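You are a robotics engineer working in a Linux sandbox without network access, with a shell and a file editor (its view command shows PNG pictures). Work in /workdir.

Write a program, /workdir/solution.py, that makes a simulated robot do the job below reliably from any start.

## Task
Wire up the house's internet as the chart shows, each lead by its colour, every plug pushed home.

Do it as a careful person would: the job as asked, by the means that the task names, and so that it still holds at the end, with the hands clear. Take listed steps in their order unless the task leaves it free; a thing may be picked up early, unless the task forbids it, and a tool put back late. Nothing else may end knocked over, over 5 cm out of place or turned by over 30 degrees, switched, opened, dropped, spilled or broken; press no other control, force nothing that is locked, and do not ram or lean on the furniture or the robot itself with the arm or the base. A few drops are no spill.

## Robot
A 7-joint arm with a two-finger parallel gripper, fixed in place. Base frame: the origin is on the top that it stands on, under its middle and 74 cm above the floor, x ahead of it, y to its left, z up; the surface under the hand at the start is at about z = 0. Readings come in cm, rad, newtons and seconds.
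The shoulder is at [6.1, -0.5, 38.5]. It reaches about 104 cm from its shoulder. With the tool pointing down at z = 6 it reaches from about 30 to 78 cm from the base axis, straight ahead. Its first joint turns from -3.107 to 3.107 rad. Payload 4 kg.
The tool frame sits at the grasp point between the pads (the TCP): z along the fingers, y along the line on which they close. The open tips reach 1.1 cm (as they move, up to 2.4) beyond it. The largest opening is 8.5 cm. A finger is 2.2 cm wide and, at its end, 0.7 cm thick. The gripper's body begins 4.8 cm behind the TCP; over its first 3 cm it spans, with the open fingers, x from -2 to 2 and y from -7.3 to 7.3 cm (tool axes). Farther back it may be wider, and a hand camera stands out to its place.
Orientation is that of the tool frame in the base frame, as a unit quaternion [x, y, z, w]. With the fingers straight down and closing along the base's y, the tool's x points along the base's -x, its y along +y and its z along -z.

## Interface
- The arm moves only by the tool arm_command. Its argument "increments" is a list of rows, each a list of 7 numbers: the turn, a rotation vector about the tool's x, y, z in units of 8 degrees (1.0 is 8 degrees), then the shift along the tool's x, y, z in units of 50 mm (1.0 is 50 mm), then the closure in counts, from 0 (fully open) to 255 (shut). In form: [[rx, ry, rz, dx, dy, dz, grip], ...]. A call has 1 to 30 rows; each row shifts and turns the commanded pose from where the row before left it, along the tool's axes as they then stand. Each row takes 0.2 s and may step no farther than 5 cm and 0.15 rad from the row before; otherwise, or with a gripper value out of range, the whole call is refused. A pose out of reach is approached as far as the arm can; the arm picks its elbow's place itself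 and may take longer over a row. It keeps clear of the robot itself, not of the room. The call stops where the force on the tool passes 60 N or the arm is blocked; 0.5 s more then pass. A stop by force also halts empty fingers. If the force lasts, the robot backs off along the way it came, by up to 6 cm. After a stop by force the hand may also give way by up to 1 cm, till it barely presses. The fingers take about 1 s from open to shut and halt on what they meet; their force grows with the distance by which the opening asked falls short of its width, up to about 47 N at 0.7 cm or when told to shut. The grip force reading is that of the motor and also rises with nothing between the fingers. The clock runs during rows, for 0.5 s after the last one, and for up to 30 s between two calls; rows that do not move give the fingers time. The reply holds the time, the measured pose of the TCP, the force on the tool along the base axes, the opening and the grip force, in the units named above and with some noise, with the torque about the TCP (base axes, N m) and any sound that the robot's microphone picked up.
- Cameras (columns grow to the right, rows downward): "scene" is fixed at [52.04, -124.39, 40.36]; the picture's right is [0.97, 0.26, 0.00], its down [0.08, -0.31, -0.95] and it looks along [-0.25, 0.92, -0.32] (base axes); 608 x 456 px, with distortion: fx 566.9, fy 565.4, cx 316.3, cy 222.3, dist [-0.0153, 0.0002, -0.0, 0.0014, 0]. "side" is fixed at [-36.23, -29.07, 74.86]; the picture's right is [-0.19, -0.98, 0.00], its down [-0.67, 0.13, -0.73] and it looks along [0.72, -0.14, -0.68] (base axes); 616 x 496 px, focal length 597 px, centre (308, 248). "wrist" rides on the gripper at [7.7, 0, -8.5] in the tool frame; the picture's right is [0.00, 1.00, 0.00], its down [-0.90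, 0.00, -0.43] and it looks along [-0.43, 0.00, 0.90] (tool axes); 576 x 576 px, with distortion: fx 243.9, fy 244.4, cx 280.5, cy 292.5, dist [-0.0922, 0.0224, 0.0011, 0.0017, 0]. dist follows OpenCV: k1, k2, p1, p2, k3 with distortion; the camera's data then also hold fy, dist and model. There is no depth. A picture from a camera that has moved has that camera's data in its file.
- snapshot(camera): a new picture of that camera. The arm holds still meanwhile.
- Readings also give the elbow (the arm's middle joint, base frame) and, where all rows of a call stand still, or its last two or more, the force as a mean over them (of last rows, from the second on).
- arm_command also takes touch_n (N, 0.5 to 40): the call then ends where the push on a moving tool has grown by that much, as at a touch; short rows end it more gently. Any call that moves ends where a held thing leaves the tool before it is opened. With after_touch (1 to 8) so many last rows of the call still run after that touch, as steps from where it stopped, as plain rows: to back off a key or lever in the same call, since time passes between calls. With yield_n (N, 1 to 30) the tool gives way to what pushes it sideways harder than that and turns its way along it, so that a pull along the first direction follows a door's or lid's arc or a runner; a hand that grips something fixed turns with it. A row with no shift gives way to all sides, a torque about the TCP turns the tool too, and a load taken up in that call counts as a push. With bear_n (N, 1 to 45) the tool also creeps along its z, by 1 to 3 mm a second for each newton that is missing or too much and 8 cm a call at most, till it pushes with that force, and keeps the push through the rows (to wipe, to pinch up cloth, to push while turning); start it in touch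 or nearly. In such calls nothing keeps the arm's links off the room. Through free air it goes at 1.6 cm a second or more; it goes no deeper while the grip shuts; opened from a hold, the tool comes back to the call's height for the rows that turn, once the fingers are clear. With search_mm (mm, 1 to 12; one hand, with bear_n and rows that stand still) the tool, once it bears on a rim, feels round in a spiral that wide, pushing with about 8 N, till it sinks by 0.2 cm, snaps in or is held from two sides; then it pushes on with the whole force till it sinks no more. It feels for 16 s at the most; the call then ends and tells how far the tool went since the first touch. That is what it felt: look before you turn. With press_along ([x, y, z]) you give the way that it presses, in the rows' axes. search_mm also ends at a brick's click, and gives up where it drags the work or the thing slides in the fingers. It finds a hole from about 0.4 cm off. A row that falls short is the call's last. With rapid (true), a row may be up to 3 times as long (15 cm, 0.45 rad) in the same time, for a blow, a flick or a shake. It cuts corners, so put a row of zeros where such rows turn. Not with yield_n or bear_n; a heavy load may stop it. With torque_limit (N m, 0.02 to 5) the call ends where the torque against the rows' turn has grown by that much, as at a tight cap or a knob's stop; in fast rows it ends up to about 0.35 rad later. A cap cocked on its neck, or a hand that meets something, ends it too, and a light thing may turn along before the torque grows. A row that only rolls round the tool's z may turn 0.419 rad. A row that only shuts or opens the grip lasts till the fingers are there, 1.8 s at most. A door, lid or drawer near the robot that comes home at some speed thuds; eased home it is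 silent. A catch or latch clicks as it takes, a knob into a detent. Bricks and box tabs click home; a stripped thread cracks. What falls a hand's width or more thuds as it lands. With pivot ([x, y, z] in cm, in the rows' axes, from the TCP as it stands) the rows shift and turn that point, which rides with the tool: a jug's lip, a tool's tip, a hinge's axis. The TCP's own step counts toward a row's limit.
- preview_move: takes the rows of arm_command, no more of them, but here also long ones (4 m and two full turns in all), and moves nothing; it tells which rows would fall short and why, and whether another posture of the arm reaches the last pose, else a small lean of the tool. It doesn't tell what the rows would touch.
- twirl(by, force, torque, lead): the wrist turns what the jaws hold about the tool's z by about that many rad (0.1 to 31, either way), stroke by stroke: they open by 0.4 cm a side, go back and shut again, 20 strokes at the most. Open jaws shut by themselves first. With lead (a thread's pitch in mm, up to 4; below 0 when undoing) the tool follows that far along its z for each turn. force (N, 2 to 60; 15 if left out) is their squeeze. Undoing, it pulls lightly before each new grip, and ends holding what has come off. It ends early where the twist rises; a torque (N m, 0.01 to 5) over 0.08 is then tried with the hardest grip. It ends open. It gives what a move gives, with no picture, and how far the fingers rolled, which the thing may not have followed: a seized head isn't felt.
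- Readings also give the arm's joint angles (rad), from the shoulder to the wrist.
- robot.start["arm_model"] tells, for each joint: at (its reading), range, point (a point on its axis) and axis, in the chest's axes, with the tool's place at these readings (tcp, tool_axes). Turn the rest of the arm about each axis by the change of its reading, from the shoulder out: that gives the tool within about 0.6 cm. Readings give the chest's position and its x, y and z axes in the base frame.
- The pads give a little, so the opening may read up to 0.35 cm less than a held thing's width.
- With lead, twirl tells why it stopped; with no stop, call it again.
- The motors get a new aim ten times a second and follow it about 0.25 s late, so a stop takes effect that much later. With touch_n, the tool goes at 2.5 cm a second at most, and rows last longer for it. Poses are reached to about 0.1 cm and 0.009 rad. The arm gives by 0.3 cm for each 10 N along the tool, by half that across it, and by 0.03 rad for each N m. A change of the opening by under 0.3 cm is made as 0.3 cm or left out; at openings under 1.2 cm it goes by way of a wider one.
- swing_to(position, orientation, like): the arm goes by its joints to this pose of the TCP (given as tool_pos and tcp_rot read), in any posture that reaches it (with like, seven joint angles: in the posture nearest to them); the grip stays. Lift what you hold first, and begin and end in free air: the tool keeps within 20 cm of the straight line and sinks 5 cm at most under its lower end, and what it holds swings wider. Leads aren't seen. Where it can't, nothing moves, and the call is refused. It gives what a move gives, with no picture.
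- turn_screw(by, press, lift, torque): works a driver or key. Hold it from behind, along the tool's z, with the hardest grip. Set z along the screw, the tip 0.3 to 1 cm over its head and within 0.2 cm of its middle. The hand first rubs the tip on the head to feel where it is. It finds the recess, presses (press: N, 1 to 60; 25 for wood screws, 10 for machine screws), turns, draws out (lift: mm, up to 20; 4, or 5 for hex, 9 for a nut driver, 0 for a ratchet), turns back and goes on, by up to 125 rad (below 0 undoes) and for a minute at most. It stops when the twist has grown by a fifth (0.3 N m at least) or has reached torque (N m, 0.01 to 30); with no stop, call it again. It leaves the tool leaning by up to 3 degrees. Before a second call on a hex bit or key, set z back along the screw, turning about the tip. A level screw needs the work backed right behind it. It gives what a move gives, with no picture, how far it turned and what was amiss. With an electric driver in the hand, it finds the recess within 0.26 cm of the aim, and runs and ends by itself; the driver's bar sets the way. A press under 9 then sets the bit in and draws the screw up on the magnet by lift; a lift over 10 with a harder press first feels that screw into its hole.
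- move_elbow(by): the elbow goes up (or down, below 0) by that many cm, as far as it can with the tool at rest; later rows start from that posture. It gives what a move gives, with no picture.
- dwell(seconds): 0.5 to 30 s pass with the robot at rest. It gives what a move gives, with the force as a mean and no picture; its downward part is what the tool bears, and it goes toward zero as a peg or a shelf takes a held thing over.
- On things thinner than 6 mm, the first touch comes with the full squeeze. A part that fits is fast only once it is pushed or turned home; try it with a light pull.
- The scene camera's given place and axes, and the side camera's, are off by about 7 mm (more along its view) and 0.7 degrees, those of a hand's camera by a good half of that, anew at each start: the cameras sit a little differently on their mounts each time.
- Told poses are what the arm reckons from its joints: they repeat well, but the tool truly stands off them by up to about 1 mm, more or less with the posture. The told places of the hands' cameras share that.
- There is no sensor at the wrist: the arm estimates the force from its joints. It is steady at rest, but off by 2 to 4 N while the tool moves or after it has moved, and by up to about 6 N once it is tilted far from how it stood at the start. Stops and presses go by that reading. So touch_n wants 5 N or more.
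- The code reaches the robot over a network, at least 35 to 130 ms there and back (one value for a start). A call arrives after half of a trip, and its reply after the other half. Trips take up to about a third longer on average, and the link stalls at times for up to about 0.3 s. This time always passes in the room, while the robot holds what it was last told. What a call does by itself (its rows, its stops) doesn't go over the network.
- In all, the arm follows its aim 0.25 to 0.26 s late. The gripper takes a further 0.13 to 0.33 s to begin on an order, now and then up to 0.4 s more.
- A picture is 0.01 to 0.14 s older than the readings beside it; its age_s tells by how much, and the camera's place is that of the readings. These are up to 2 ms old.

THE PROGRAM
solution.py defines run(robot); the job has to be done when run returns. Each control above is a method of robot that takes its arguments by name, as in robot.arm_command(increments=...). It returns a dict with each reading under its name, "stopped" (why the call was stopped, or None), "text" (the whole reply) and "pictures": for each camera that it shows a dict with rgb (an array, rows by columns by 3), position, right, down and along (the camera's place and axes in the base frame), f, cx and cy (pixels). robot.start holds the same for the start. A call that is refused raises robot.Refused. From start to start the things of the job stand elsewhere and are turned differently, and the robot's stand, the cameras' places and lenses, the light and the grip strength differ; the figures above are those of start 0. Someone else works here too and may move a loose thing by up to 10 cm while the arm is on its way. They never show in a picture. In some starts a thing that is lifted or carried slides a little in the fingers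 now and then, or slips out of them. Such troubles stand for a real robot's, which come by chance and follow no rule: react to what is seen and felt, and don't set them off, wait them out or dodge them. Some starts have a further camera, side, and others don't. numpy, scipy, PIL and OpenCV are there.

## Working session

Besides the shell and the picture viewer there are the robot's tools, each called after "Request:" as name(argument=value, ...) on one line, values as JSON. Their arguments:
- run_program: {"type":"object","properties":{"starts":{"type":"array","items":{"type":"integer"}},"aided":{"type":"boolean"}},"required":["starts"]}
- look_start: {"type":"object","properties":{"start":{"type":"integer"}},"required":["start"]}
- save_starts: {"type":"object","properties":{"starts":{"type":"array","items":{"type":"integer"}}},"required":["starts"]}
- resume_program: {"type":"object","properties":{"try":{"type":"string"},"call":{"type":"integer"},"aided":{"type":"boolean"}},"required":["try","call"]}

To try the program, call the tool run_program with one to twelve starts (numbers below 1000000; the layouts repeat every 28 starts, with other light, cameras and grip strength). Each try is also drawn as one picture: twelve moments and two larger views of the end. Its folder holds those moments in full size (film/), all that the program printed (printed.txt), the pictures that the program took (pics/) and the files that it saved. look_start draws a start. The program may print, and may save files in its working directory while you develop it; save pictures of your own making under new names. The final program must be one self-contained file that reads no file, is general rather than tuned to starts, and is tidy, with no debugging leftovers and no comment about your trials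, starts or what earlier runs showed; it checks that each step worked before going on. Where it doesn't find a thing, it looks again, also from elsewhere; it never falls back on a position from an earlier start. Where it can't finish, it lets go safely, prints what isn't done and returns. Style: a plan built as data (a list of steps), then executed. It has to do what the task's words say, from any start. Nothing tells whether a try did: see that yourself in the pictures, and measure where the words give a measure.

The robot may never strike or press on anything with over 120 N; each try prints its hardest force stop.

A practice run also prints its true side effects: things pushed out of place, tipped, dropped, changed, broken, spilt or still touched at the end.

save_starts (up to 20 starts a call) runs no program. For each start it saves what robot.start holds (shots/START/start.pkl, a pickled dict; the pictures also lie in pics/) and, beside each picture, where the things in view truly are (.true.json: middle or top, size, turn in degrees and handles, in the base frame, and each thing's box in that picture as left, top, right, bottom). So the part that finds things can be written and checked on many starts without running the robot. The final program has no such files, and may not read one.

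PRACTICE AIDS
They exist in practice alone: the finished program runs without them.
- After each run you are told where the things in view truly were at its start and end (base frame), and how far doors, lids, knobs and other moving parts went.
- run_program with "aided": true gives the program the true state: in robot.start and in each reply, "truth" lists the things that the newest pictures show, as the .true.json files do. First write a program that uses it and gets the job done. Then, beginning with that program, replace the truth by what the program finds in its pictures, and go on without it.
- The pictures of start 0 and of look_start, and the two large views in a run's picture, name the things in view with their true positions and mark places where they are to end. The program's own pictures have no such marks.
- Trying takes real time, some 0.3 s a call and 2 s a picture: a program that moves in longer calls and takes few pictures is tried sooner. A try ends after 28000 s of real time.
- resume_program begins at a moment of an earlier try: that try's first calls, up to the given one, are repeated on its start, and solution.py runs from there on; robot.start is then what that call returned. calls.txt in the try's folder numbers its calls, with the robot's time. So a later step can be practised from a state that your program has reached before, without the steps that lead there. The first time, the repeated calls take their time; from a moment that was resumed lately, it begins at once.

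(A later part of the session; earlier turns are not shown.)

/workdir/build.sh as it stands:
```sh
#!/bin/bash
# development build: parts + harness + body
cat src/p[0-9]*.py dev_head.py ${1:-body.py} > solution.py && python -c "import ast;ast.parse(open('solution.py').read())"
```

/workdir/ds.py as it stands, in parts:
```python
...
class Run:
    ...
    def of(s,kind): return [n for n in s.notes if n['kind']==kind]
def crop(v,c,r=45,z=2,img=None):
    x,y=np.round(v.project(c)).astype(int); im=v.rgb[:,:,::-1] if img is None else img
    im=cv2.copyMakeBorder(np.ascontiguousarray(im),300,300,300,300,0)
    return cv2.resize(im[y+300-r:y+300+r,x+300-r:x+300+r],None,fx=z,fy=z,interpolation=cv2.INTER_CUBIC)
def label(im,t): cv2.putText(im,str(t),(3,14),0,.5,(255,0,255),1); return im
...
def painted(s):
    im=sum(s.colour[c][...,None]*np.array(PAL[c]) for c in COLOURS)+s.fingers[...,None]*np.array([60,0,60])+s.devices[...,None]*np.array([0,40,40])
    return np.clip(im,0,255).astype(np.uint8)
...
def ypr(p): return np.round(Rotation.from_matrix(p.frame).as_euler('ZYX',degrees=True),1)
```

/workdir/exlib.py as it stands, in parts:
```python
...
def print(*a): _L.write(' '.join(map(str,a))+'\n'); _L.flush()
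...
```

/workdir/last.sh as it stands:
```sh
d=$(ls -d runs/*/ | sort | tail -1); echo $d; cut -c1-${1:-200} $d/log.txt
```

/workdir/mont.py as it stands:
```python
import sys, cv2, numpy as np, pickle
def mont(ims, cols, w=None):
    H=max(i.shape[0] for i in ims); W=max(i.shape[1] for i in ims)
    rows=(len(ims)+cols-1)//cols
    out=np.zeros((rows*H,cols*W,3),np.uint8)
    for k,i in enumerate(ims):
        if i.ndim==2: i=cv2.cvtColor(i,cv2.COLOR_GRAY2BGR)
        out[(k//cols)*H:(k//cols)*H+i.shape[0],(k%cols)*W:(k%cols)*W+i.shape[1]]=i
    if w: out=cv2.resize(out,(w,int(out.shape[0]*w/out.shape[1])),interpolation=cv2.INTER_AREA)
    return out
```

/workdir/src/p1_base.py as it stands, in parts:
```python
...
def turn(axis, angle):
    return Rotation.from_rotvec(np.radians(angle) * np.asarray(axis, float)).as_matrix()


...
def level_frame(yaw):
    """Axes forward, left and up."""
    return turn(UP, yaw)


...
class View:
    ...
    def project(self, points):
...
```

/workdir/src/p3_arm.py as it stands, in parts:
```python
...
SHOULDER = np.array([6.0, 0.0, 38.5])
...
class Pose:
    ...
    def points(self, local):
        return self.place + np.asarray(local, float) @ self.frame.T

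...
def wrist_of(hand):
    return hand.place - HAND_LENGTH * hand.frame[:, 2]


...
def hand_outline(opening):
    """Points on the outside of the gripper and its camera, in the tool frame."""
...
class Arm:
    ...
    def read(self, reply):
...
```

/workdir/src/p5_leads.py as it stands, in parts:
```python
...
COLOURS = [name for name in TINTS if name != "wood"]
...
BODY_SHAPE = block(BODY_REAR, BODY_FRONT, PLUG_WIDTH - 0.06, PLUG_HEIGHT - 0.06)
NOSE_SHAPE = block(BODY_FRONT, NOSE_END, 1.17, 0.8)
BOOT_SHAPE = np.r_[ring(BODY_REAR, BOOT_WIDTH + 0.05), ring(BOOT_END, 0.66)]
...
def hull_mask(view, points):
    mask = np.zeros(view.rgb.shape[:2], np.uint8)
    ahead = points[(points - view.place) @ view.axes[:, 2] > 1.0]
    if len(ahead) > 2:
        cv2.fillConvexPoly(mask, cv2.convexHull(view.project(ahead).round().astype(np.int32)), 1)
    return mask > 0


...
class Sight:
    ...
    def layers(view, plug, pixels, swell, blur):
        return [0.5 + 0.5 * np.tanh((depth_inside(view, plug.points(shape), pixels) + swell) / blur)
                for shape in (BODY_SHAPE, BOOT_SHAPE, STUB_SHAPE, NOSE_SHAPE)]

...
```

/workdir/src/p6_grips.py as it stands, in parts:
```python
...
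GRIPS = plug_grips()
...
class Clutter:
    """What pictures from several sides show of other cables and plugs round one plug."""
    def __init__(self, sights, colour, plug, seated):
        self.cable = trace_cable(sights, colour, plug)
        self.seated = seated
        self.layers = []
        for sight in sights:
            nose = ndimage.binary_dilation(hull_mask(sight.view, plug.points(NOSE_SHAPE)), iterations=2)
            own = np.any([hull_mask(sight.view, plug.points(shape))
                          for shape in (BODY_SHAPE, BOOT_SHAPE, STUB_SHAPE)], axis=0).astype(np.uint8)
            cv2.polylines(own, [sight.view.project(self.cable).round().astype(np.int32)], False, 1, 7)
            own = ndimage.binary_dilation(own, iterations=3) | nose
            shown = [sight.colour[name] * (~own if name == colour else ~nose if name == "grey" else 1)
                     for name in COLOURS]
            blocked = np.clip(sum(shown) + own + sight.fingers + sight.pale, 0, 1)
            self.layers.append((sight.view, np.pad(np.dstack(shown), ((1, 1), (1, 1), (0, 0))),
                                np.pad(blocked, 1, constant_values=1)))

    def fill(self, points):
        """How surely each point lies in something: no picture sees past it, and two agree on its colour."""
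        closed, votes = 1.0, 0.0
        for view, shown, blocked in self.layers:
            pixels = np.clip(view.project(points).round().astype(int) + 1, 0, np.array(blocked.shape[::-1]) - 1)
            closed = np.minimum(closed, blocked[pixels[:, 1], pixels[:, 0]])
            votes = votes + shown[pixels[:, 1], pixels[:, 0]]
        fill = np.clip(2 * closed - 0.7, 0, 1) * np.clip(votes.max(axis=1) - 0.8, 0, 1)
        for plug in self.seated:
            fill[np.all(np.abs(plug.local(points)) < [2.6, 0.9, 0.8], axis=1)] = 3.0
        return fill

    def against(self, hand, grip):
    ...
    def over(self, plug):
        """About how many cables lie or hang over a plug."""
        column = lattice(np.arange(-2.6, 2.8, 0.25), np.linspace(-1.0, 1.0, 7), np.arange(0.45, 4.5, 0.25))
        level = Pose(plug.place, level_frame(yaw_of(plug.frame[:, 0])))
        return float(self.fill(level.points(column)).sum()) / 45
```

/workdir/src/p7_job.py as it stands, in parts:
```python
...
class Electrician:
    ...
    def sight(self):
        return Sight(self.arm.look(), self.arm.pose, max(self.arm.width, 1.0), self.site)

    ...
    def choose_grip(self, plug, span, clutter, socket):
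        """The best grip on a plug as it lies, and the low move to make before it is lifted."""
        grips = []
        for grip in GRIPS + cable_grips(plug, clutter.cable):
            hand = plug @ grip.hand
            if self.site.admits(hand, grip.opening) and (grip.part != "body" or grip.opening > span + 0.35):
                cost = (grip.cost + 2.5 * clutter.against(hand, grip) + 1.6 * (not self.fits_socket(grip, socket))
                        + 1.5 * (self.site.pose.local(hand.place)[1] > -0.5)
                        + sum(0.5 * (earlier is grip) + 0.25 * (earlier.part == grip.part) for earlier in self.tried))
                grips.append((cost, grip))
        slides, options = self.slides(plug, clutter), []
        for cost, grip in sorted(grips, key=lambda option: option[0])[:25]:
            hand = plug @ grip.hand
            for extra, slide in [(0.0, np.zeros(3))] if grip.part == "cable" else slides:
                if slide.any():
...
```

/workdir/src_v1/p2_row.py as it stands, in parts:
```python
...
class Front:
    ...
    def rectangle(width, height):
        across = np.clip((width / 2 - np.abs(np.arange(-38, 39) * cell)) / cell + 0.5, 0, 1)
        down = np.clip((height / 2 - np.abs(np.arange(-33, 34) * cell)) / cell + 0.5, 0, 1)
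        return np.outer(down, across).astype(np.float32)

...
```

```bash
                       for z in (-0.4, 0.3, 1.0, 1.7, 2.4)], axis=0)
        inward = self.site.pose.local([spot.place for spot in spots])[:, 1]
        return 12 * busy.mean(axis=1) + 0.15 * np.clip(inward + 11, 0, None) + 0.15 * np.clip(-21 - inward, 0, None)

    def is_handy(self, spot, socket):
        """Whether a plug that lies so can be taken with a grip that pushes it in."""
        return any(within_reach(spot @ grip.hand, 2.0) and self.site.admits(spot @ grip.hand, grip.opening, 0.5)
                   and self.fits_socket(grip, socket) for grip in GRIPS if grip.inserts)

    def lower(self, hand):
        """Let what is held down till it rests, and let go."""
        self.arm.aim = self.arm.pose
        self.arm.steer(drawn_in(hand), step=0.5, touch_n=7)
        self.let_go()

    def put_down(self, colour, socket, roll=0.0):
        """Lay the held plug on a free place near by, facing the devices; roll turns it about its length."""
        site, plug, grip = self.site, self.arm.pose @ self.held, self.held.inverse()
        middle = site.pose.local(plug.place)[0]
        spots = [Pose(site.pose.points([middle + step, inward, PLUG_HEIGHT / 2]), level_frame(site.yaw + yaw))
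                 for step, inward, yaw in lattice(np.arange(-24, 24.1, 1.5), np.arange(-21, -7, 1.5), (-25, 0, 25))]
        costs = self.crowding(colour, spots) + [
            0.05 * np.linalg.norm(spot.place - plug.place) + angle_between(spot.frame, plug.frame) / 200
            + 0.01 * np.linalg.norm(spot.place - site.seat(socket).place)
            + sum(0.2 * max(0, np.linalg.norm(spot.place - other.place) - 24) for other in self.seated_plugs(colour))
            for spot in spots]
        for spot in (spots[i] for i in np.argsort(costs)):
            hand = spot @ Pose(np.zeros(3), turn([1, 0, 0], roll)) @ grip
            hand = hand.shifted(max(0.1, 0.1 - hand.points(hand_outline(self.arm.width + 0.7))[:, 2].min()) * UP)
            if within_reach(hand, 1.0) and site.admits(hand, 2.4, 0.5) and self.is_handy(spot, socket):
                log("  spot", site.pose.local(spot.place)[:2], round(wrap(yaw_of(spot.frame[:, 0]) - site.yaw)))  # DEV
                self.carry(*self.carry_route(self.arm.pose, hand.shifted(2.0 * site.pose.frame[:, 1] + 2.5 * UP)))
                self.lower(hand)
                return
        raise Trouble("there is no free place for the plug")

    def tug(self, colour, socket):
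        """Draw a plug to a better place by its cable, which the fingers hold."""
        hand, plug = self.arm.pose, self.arm.pose @ self.held
        rope = (hand.place - plug.place) * [1, 1, 0]
        length = np.linalg.norm(rope)
        ways = [reach * heading(yaw_of(rope) + bend) for reach in (5, 8, 11, 14) for bend in range(-100, 101, 20)]
        ways = [way for way in ways if self.site.admits(hand.shifted(way), 2.0, 2.0)]
        if not ways:
            raise Trouble("there is no room to draw the plug out")
        spots = []
        for way in ways:
            trail = rope
            for _ in range(20):
                trail = length * unit(trail + way / 20)
            spots.append(Pose(plug.place + rope + way - trail, level_frame(yaw_of(-trail))).at_height(PLUG_HEIGHT / 2))
        costs = self.crowding(colour, spots) + [
            0.03 * np.linalg.norm(way) + 0.3 * max(0, 5 - np.linalg.norm(spot.place - plug.place))
            + 1.5 * (not self.is_handy(spot, socket))
            + 0.2 * max(0, -27 - self.site.pose.local(hand.place + way)[1])
            + sum(0.3 * max(0, np.linalg.norm(hand.place + way - other.place) + length - 38)
                  for other in self.seated_plugs(colour))
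            for way, spot in zip(ways, spots)]
        goal = hand.shifted(ways[np.argmin(costs)])
        log("  tug", (goal.place - hand.place) @ self.site.pose.frame, "to", self.site.pose.local(spots[np.argmin(costs)].place))  # DEV
        lift = max(hand.place[2], TIP + 3.0)
        self.carry(*(drawn_in(pose.at_height(lift)) for pose in (hand, goal)))
        self.lower(goal.at_height(TIP + 0.8))

    def recover(self, colour, socket):
        """After trouble: put down what is held, and lift the hand clear."""
        arm = self.arm
        arm.steer(arm.pose, step=1.0)
        if self.held is None or arm.width < 0.2:
            self.let_go()
            return
        back = np.clip(self.site.pose.local((arm.pose @ self.held).place)[1] + 4.0, 0, 3.0)
        arm.steer(drawn_in(arm.pose.shifted(-back * self.site.pose.frame[:, 1])), step=0.5, touch_n=30)
        try:
            self.put_down(colour, socket)
        except Trouble:
            self.lower(arm.pose.shifted((0.5 - arm.pose.points(hand_outline(2.4))[:, 2].min()) * UP))

    # -- pushing a plug home

    def push(self, touch, inward):
        """Push straight on, step by step; whether the plug snapped home."""
        arm = self.arm
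        while True:
            arm.steer(arm.aim.shifted(0.6 * inward), step=0.2)
            depth, force = (arm.pose.place - touch.place) @ inward, -arm.force @ inward
            trace("push", (arm.pose.place - touch.place) @ self.site.pose.frame, arm.force @ self.site.pose.frame, arm.width)  # DEV
            if "snap" in arm.text:
                return True
            if arm.stopped or force > PUSH_LIMIT or depth > 2.0 or (force > 18 and depth < 0.55):
                log("  push ended", depth, force)  # DEV
                return False

    def feel_in(self, touch, inward):
        """Feel round for the socket's mouth; whether the plug snapped home."""
        arm = self.arm
        arm.steer(arm.pose.shifted(-0.5 * inward), step=0.5)
        arm.read(self.robot.arm_command(increments=[[0, 0, 0, 0, 0, 0, SHUT]] * 3, bear_n=20, search_mm=4,
                                        press_along=(inward @ arm.pose.frame).tolist()))
        arm.aim = arm.pose
        depth = (arm.pose.place - touch.place) @ inward
        log("  felt", (arm.pose.place - touch.place) @ self.site.pose.frame)  # DEV
        return "snap" in arm.text or (0.45 < depth < 2.0 and self.push(touch, inward))

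    def aim_at(self, colour, seat, grip):
        """The hand's pose that has the held plug home, allowing for how the picture shows it held."""
        plug = self.arm.pose @ self.held
        pivot = np.array([max(plug.local(self.arm.pose.points([0, 0, TIP]))[0], -1.9), 0, 0.1])
        found = fit_held(self.sight(), colour, plug, pivot)
        dev_held(self, colour, plug, found)  # DEV
        if found is None or angle_between(found.frame, plug.frame) > 14:
            raise Trouble("the plug has turned in the fingers")
        nose = np.array([NOSE_END, 0, 0])
        sag = plug.local(found.points(nose)) - nose
        hand = seat @ self.held.inverse()
        if abs(sag[2]) < 0.15 and angle_between(found.frame, plug.frame) < 5:
            return hand
        self.held = self.arm.pose.inverse() @ found
        for hand in (seat @ self.held.inverse(), hand.shifted(-seat.frame @ sag)):
            if self.site.admits(hand, grip.width + 0.6, 0.05):
                return hand
        raise Trouble("the plug has slid in the fingers")

    def insert(self, colour, socket, grip):
        arm, seat = self.arm, self.site.seat(socket)
        inward = seat.frame[:, 0]
        self.carry(*self.carry_route(arm.pose, seat @ self.held.inverse()), within=0.1)
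        arm.raise_elbow()
        touch = self.aim_at(colour, seat, grip).shifted((BODY_FRONT - NOSE_END) * inward)
        self.carry(touch.shifted(-0.6 * inward), within=0.04)
        arm.steer(touch.shifted(0.4 * inward), step=0.2)
        if not (self.push(touch, inward) or self.feel_in(touch, inward)):
            gap = seat_gap([self.sight()], colour, seat)
            log("  no snap, gap", gap)  # DEV
            if gap is None or gap > 0.7:
                raise Trouble("the plug does not go in")
        self.seated[socket] = colour
        self.let_go()

    def press_home(self, colour, socket, gap):
        """Take hold of a plug that stands out of its socket, and push it in."""
        seat = self.site.seat(socket)
        inward, plug = seat.frame[:, 0], seat.shifted(-gap * seat.frame[:, 0])
        grips = [grip for grip in GRIPS if grip.opening < 2.5 and self.fits_socket(grip, socket)]
        self.take(colour, plug, min(grips, key=lambda grip: grip.cost))
        self.arm.aim = self.arm.pose
        self.push(self.arm.pose.shifted((gap + BODY_FRONT - NOSE_END) * inward), inward)
        self.let_go()

    # -- the steps of the plan

    def survey(self):
        self.site = survey(self.robot, self.arm)
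        note("site", **fr_state(self.site, self.arm))  # DEV
        self.arm.grip = grip_for(2.7)
        sights = list(filter(None, (self.overview(along) for along in (28, 6, -16))))
        for colour in COLOURS:
            places = [plug.place for _, plug in spot_plugs(sights, self.site, colour, [])[:2]]
            if places:
                self.last_seen[colour] = self.site.pose.local(np.mean(places, axis=0))[0]

    def pick_end(self, plugs, sockets):
        """Which loose plug goes to which socket next: uncrossed, and the longer way first."""
        def along(pose):
            return self.site.pose.local(pose.place)[0]

        pairs = zip(sorted(plugs, key=along), sorted(sockets, key=lambda socket: along(self.site.seat(socket))))
        return sorted(pairs, key=lambda pair: -abs(along(pair[0]) - along(self.site.seat(pair[1]))))

    def work_on(self, colour, rough, socket):
        """Put a plug in its socket, or else move it to where that can be done."""
        plug, span, clutter = self.examine(colour, rough)
        grip, slide = self.choose_grip(plug, span, clutter, socket)
        self.tried.append(grip)
        self.take(colour, plug, grip)
        if slide.any():
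            self.carry(self.arm.pose.shifted(slide))
        if grip.part == "cable" or self.arm.width < CABLE_WIDTH + 0.1:
            self.tug(colour, socket)
        elif grip.part == "body" and abs(self.arm.width - PLUG_HEIGHT) < 0.08:
            self.put_down(colour, socket, roll=50 * (-1) ** len(self.tried))
        elif abs(self.arm.width - grip.width) < 0.1 and self.fits_socket(grip, socket):
            self.insert(colour, socket, grip)
        else:
            self.put_down(colour, socket)

    def connect(self, colour, *sockets):
        """Plug a lead into both of its sockets."""
        attempts, self.tried, self.phantoms = 0, [], []
        while attempts < ATTEMPTS and (empty := [socket for socket in sockets if socket not in self.seated]):
            socket = empty[0]
            try:
                log(colour, "t", round(self.robot.last["t"]), "snap", len(_REC["snaps"]), "call", self.robot.n)  # DEV
                ends = self.pick_end(self.spot(colour, len(empty)), empty)
                rough, socket = ends[attempts // 2 % len(ends)]
                log("  for", socket)  # DEV
                self.last_seen[colour] = self.site.pose.local(rough.place)[0]
                self.work_on(colour, rough, socket)
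            except Trouble as trouble:
                print(f"{colour} lead: {trouble}")
                log("  TROUBLE", str(trouble)[:110], self.site.pose.local(self.arm.pose.place).round(1))  # DEV
                self.recover(colour, socket)
            attempts += 1
            if socket in self.seated:
                attempts, self.tried, self.phantoms = 0, [], []
                self.last_seen[colour] = np.mean([self.last_seen[colour], *(
                    self.site.pose.local(self.site.seat(other).place)[0] for other in sockets)])

    def inspect(self):
        """Look at every plug that should be in, and press home those that stand out; whether all were home."""
        sights, sound = [], True
        for socket, colour in sorted(self.seated.items(), key=lambda item: self.site.pose.local(self.site.seat(item[0]).place)[0]):
            seat = self.site.seat(socket)
            if not sights or np.linalg.norm(seat.place - looked_at) > 6.0:
                looked_at = seat.place + 3.0 * self.site.pose.frame[:, 0]
                sights = self.close_sights(looked_at, CLOSE_DIRECTIONS[::2])
            gap = seat_gap(sights, colour, seat)
            note("gap", colour=colour, socket=socket, n=len(sights))  # DEV
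            log("  inspect", colour, socket[1], gap, vs_truth(self, colour, seat))  # DEV
            if gap is None:
                del self.seated[socket]
            elif gap > HOME_GAP:
                self.press_home(colour, socket, gap)
            sound = sound and gap is not None and gap <= HOME_GAP
        return sound


E
python - <<'E'
s=open('/workdir/src/p5_leads.py').read()
s=s.replace("    return pose_of(x), errors(x, marks)[6:].reshape(len(sights), -1)\n","    return pose_of(x)\n")
open('/workdir/src/p5_leads.py','w').write(s)
s=open('/workdir/src/p1_base.py').read()
s=s.replace("from dataclasses import dataclass, field\n","from dataclasses import dataclass\nfrom itertools import islice\n")
open('/workdir/src/p1_base.py','w').write(s)
E
cat > dev_head.py <<'E'
# ---- development harness
import pickle as _pk, time as _tm
_LOG = open('log.txt', 'w'); _REC = {'snaps': [], 'notes': [], 'calls': [], 'trace': []}
def _fmt(a): return ' '.join(str(np.round(x, 2).tolist()) if isinstance(x, (np.ndarray, float, np.floating)) else str(x) for x in a)
def log(*a):
    _LOG.write(_fmt(a) + '\n'); _LOG.flush()
def trace(*a): _REC['trace'].append((len(_REC['snaps']), _fmt(a)))
def note(kind, **kw):
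    _REC['notes'].append(dict(kind=kind, snap=len(_REC['snaps']), **kw))
_KEYS = ('t','tool_pos','tcp_rot','force','mean force','wrist_torque','width','finger_force','joint angles','elbow','chest position','chest axes',"joints allow a turn about the tool's z of",'stops so far')
class Spy:
    def __init__(s, r, drop_side=False):
        s._r = r; s.start = dict(r.start); s.Refused = r.Refused; s.truth = r.start.get('truth'); s.n = 0; s.last = r.start; s.seen = set()
        if drop_side: s.start['pictures'] = {k: v for k, v in r.start['pictures'].items() if k != 'side'}
    def __getattr__(s, name):
        f = getattr(s._r, name)
        def g(**kw):
            s.n += 1
            rep = f(**kw)
            if name == 'snapshot':
                s.truth = rep.get('truth')
                _REC['snaps'].append(dict(call=s.n, truth=s.truth, cam=kw['camera'], tool=(s.last['tool_pos'], s.last['tcp_rot']), width=s.last['width'], pic={k: v for k, v in rep['pictures'][kw['camera']].items() if k != 'rgb'}))
            elif name != 'preview_move':
                s.last = rep
                _REC['calls'].append((s.n, name, rep['t'], rep['tool_pos'], rep['tcp_rot'], rep['force'], rep['width'], rep['joint angles'], rep['elbow'], rep['stopped']))
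                ex = []
                for l in rep['text'].split('\n'):
                    if l.split(':')[0] in _KEYS or (('hardest' in l or 'leant' in l) and l in s.seen): continue
                    s.seen.add(l); ex.append(l.replace('the force on the tool changed by as much as was asked', 'touch').split('; the commanded')[0][:130])
                if ex: log('    [%d %s]' % (s.n, name[:4]), ' | '.join(ex))
            elif 'would fall short' in rep: _REC['trace'].append((len(_REC['snaps']), 'preview ' + rep[:300]))
            return rep
        return g
def dump(): _pk.dump(_REC, open('rec.pkl', 'wb'))
def fr_state(site, arm): return dict(fronts={k: (f.foot, f.yaw) for k, f in site.fronts.items()}, mount=arm.mount)

def vs_truth(job, colour, plug):
    ts = [t for t in (job.robot.truth or []) if t['name'] == colour + ' plug']
    if not ts: return ''
    t = min(ts, key=lambda t: np.linalg.norm(t['centre'] - plug.place))
    d = plug.local(t['centre']) - [0.06, 0, 0]; dy = (t['yaw'] + 90 - yaw_of(plug.frame[:, 0]) + 90) % 180 - 90
    if np.abs(d).max() < 0.15 and abs(dy) < 3.5: return 'ok'
    return 'TRUE d=%s yaw%+.0f tilt%d' % (np.round(d, 2).tolist(), dy, t['tilt'])
def dev_held(job, colour, plug, found):
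    note('held', colour=colour, tag='over', place=plug.place, frame=plug.frame)
    if found is None: log('  held NOT SEEN', vs_truth(job, colour, plug)); return
    a = angle_between(found.frame, plug.frame); d = plug.local(found.place); v = vs_truth(job, colour, found)
    if a > 4 or np.abs(d).max() > 0.14 or v not in ('ok', ''): log('  held', d, round(a), v)
E
cat > body.py <<'E'
WIRING = [("grey", ("router", "4"), ("rooms", "106")), ("blue", ("router", "1"), ("rooms", "102")),
          ("red", ("router", "3"), ("rooms", "101")), ("green", ("router", "2"), ("rooms", "104")),
          ("yellow", ("modem", "LAN"), ("router", "WAN"))]
def run(robot):
    robot = Spy(robot)
    job = Electrician(robot)
    try:
        job.survey()
        for _ in range(2):
            for w in WIRING: job.connect(*w); dump()
            if job.inspect() and len(job.seated) == 10: break
        job.overview(5)
    except Trouble as e:
        log('FATAL', e)
    except Exception:
        import traceback; log('FATAL', traceback.format_exc())
    log('END seated', len(job.seated), 't', robot.last['t'], 'snaps', len(_REC['snaps']))
    dump()
E
./build.sh
cat > t_n.py <<'E'
from ds import *
class Fake:
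    start=None
def log(*a): print(*[np.round(x,2) if isinstance(x,(np.ndarray,float)) else x for x in a])
def note(*a,**k): pass
for d,keep in eval(sys.argv[1]):
    r=Run(d); E=r.of('examine')
    job=Electrician.__new__(Electrician); job.site=r.site; job.seated={}; job.tried=[]
    class A: 
        pose=r.site.hand(0,-15,15); width=2.7
        def can_follow(s,*a): return True
    job.arm=A()
    for k in keep:
        n=E[k]; ss=[r.sight(i) for i in range(n['snap']-n['n'],n['snap'])]; p=Pose(n['place'],n['frame'])
        y,pi,ro=ypr(p); p2=Pose(p.place,level_frame(y)@turn([0,1,0],pi))
        t0=time.time(); c=Clutter(ss,n['colour'],p,[]); print(d,k,n['colour'],np.round(r.site.pose.local(p.place),1),round(wrap(y-r.site.yaw)))
        try: job.choose_grip(p2,1.6,c,('router','3'))
        except Trouble as e: print(e)
        print('   %.1fs'%(time.time()-t0))
E
python t_n.py "[('013_start0',(0,1,4,5,8,10,12)),('013_start12',(1,4,7,8,17))]"
```

```text
013_start0 0 grey [ 9.7 -5.2  0.7] -5Traceback (most recent call last):
  File "/workdir/t_n.py", line 17, in <module>
    try: job.choose_grip(p2,1.6,c,('router','3'))
         ~~~~~~~~~~~~~~~^^^^^^^^^^^^^^^^^^^^^^^^^
  File "<string>", line 1252, in choose_grip
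NameError: name 'log' is not defined
```

```bash
cd /workdir && cat >> ds.py <<'E'
def log(*a): print(*[np.round(x,2) if isinstance(x,(np.ndarray,float)) else x for x in a])
def note(*a,**k): pass
def trace(*a,**k): pass
E
python t_n.py "[('013_start0',(0,1,4,5,8,10,12)),('013_start12',(1,4,7,8,17))]"
```

```text
013_start0 0 grey [ 9.7 -5.2  0.7] -5
  grip 0 body serves cost 0.0 way 0.0  
   0.2s
013_start0 1 grey [11.8 -6.9  0.7] 44
  grip 0 body serves cost 0.0 way 0.0  
   0.2s
013_start0 4 red [ 30.5 -14.9   0.8] 15
  grip 16 boot serves cost 1.0 way 0.0  
   0.2s
013_start0 5 red [ 28.5 -12.8   0.7] -60
  cover 0.93
  grip [-11.5   0. ] cable SHIFT cost 2.46 way 0.0  
   0.6s
013_start0 8 green [-5.9 -9.9  1.1] 70
  cover 1.29
  grip 28 body SHIFT cost 1.84 way 0.0 slide [-0.9  3.4] 
   1.1s
013_start0 10 yellow [-3.  -6.7  0.7] -23
  cover 3.28
  grip 16 boot serves cost 1.28 way 0.02 slide [-3.4  0.9] 
   0.7s
013_start0 12 yellow [-1.5 -5.2  0.7] -31
  cover 4.91
  grip [-4.5  0. ] cable SHIFT cost 2.18 way 0.0  
   0.7s
013_start12 1 grey [ 6.6 -7.5  0.7] 50
  grip 0 body serves cost 0.0 way 0.0  
   0.2s
013_start12 4 red [29.6 -9.1  0.7] 13
  cover 3.52
  grip 17 boot serves cost 2.04 way 0.27 slide [ 0. -5.] 
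   0.9s
013_start12 7 red [31.4 -5.9  0.7] -46
  cover 3.44
  grip [-6.6  0.2] cable SHIFT cost 2.26 way 0.0  
   0.4s
013_start12 8 red [13.1  1.8  1. ] 40
  cover 2.34
  grip [-7.4  0.7] cable SHIFT cost 2.41 way 0.04  
   0.2s
013_start12 17 green [ -3.4 -16.1   0.8] 82
  cover 1.96
  grip 28 body SHIFT cost 1.79 way 0.0 slide [ 0. -2.] 
   0.8s
```

```bash
cd /workdir && cat > t_o.py <<'E'
from ds import *
ims=[]
for d,keep in eval(sys.argv[1]):
    r=Run(d); E=r.of('examine')
    for k in keep:
        n=E[k]; ss=[r.sight(i) for i in range(n['snap']-n['n'],n['snap'])]; p=Pose(n['place'],n['frame'])
        c=Clutter(ss,n['colour'],p,[]); L=Pose(p.place,level_frame(ypr(p)[0]))
        xs,ys,zs=np.arange(-5,5,.1),np.arange(-3,3,.1),np.arange(-.7,4.3,.1)
        G=np.stack(np.meshgrid(xs,ys,zs,indexing='ij'),-1); f=c.fill(L.points(G.reshape(-1,3))).reshape(G.shape[:3])
        top=np.clip(f[:,:,zs>.45].sum(2)/10,0,1).T; side=np.clip(f[:,np.abs(ys)<1.05].sum(1)/10,0,1).T[::-1]
        im=cv2.cvtColor((np.vstack([top,side])*255).astype(np.uint8),cv2.COLOR_GRAY2BGR); im=cv2.resize(im,None,fx=1.6,fy=1.6)
        cv2.rectangle(im,(39,35),(121,61),(0,0,255),1); cv2.rectangle(im,(39,153),(121,175),(0,0,255),1)
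        row=[crop(s.view,p.place,44,2) for s in ss]+[crop(ss[1].view,p.place,44,2,painted(ss[1]))]+[im]
        ims.append(label(np.hstack(row),'%d %.2f'%(k,c.over(p))))
cv2.imwrite('tmp/a.png',mont(ims,1))
E
python t_o.py "[('013_start0',(5,8)),('013_start12',(4,7,17))]"
python - <<'E'
import os; os.chdir('/workdir')
from ds import *
r=Run('013_start0'); n=r.of('examine')[4]; p=Pose(n['place'],n['frame']); y,pi,ro=ypr(p); p2=Pose(p.place,level_frame(y)@turn([0,1,0],pi))
for g in GRIPS[:4]:
    h=p2@g.hand; print(np.linalg.norm(wrist_of(h)-SHOULDER), h.points(hand_outline(g.opening))[:,2].min())
E
```

```text
73.33489831775688 0.31626445298593797
73.30306166330006 0.6868955164340247
76.1320614777982 0.22209364219328442
76.08579258908907 0.6816201042970129
```

View /workdir/tmp/a.png

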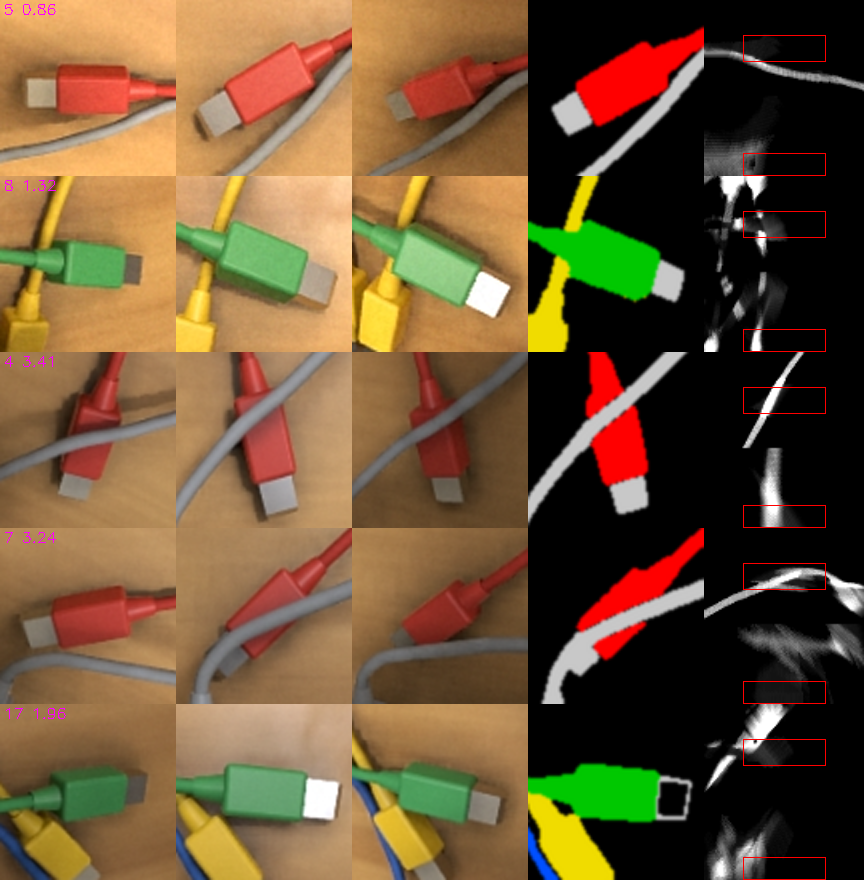

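```bash
cd /workdir && python - <<'E'
s=open('src/p6_grips.py').read()
a=s.index('        for sight in sights:\n            nose'); b=s.index('        for plug in self.seated:')
s=s[:a]+'''        for sight in sights:
            nose, body = (ndimage.binary_dilation(np.any([hull_mask(sight.view, plug.points(shape)) for shape in shapes],
                                                         axis=0), iterations=2)
                          for shapes in ([NOSE_SHAPE], [BODY_SHAPE, BOOT_SHAPE]))
            hides_below = np.zeros(nose.shape, np.float32)
            for point, pixel in zip(self.cable, sight.view.project(self.cable).round().astype(int).tolist()):
                cv2.circle(hides_below, pixel, 8, point[2] + 0.2, -1)
            hides_below[nose | body] = plug.place[2] + 0.5
            shown = np.dstack([sight.colour[name] * (hides_below == 0 if name == colour else ~nose if name == "grey" else 1)
                               for name in COLOURS])
            hides_below[shown.sum(axis=2) + sight.fingers + sight.pale > 0.55] = np.inf
            self.layers.append((sight.view, np.pad(shown, ((1, 1), (1, 1), (0, 0))),
                                np.pad(hides_below, 1, constant_values=np.inf)))

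    def fill(self, points):
        """How surely each point lies in something: no picture sees past it, and two agree on its colour."""
        closed, votes = True, 0.0
        for view, shown, hides_below in self.layers:
            columns, rows = np.clip(view.project(points).round().astype(int) + 1, 0,
                                    np.array(hides_below.shape[::-1]) - 1).T
            closed = closed & (points[:, 2] < hides_below[rows, columns])
            votes = votes + shown[rows, columns]
        fill = closed * np.clip(votes.max(axis=1) - 0.8, 0, 1)
'''+s[b:]
s=s.replace("sum()) / 45","sum()) / 100")
open('src/p6_grips.py','w').write(s)
E
python t_o.py "[('013_start0',(5,8,10,12)),('013_start12',(4,7,17))]"; python t_n.py "[('013_start0',(5,8,10,12)),('013_start12',(4,7,8,17))]"
```

```text
013_start0 5 red [ 28.5 -12.8   0.7] -60
  cover 0.26
  grip [-11.5   0. ] cable SHIFT cost 2.46 way 0.0  
   0.7s
013_start0 8 green [-5.9 -9.9  1.1] 70
  cover 0.04
  grip 11 body serves cost 0.36 way 0.01  
   0.2s
013_start0 10 yellow [-3.  -6.7  0.7] -23
  cover 0.96
  grip 16 boot serves cost 1.19 way 0.0 slide [-1.9 -0.5] 
   0.7s
013_start0 12 yellow [-1.5 -5.2  0.7] -31
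  cover 1.15
  grip [-4.5  0. ] cable SHIFT cost 2.18 way 0.0  
   0.9s
013_start12 4 red [29.6 -9.1  0.7] 13
  cover 0.61
  grip 17 boot serves cost 1.95 way 0.24 slide [ 0. -5.] 
   0.8s
013_start12 7 red [31.4 -5.9  0.7] -46
  cover 0.51
  grip 0 body serves cost 1.91 way 0.61 slide [ 0. -7.] 
   0.8s
013_start12 8 red [13.1  1.8  1. ] 40
  cover 0.74
  grip [-7.4  0.7] cable SHIFT cost 2.3 way 0.0  
   0.2s
013_start12 17 green [ -3.4 -16.1   0.8] 82
  cover 0.47
  grip 28 body SHIFT cost 1.78 way 0.0 slide [-2. -0.] 
   0.8s
```

View /workdir/tmp/a.png

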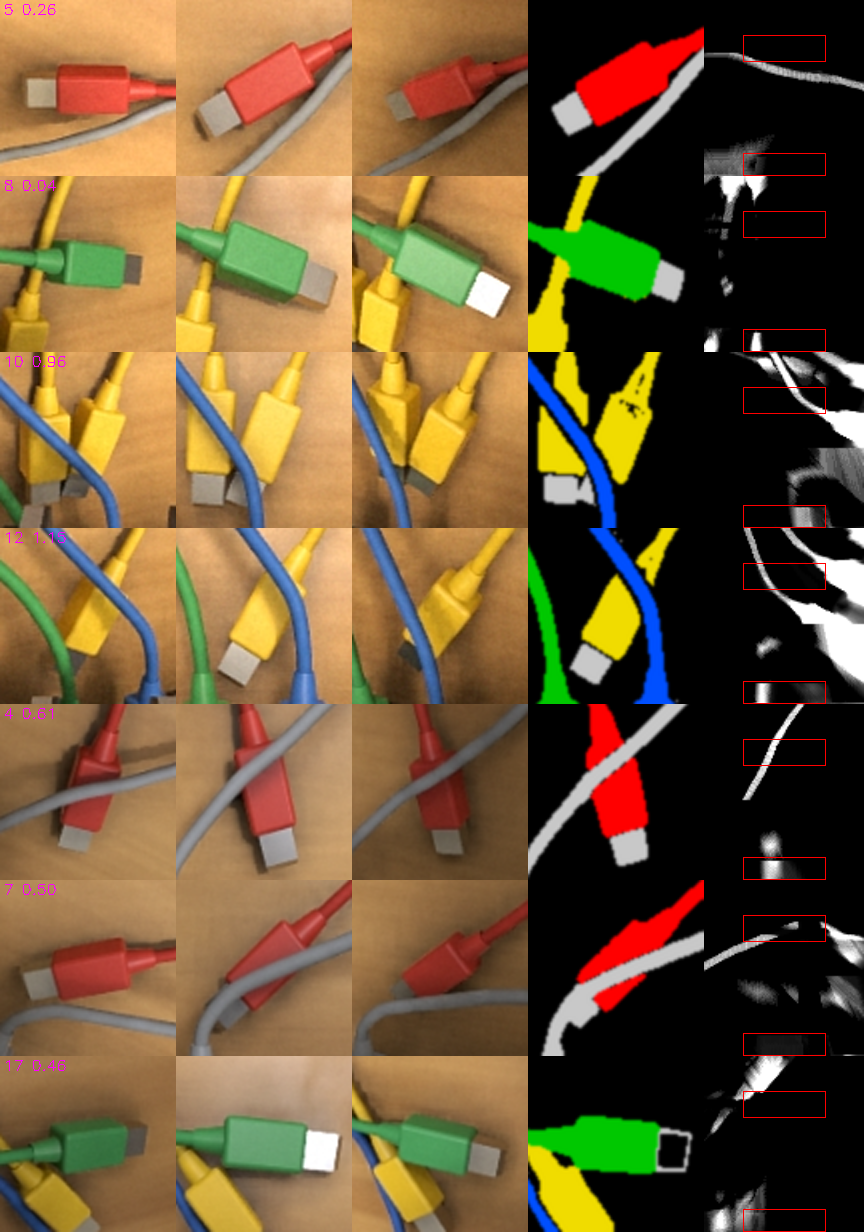

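```bash
cd /workdir && python - <<'E'
s=open('src/p6_grips.py').read()
s=s.replace("hides_below[shown.sum(axis=2) + sight.fingers + sight.pale > 0.55] = np.inf","hides_below[shown.sum(axis=2) + nose * sight.colour[\"grey\"] + sight.fingers + sight.pale > 0.55] = np.inf")
open('src/p6_grips.py','w').write(s)
s=open('src/p7_job.py').read()
s=s.replace("grip.cost + 2.5 * clutter.against","grip.cost + 4.0 * clutter.against")
open('src/p7_job.py','w').write(s)
E
./build.sh; cat > sumy.py <<'E'
# usage: sumy.py NNN  -> one line per start
import sys,glob,re,collections
for d in sorted(glob.glob('runs/%s_*'%sys.argv[1]),key=lambda d:int(d.split('start')[1])):
    try: L=open(d+'/log.txt').read().split('\n')
    except Exception as e: print(d,e); continue
    att=collections.Counter(l.split()[0] for l in L if re.match(r'(grey|blue|red|green|yellow) t',l))
    tr=collections.Counter(re.sub(r'[\[:].*','',l[10:]).strip()[4:34] for l in L if 'TROUBLE' in l)
    end=[l for l in L if l.startswith(('END','FATAL'))]
    print(d[5:], ' '.join(e[:60] for e in end), ' '.join('%s%d'%(k[:4],v) for k,v in att.items()), dict(tr))
E
```

```text
(no output)
```

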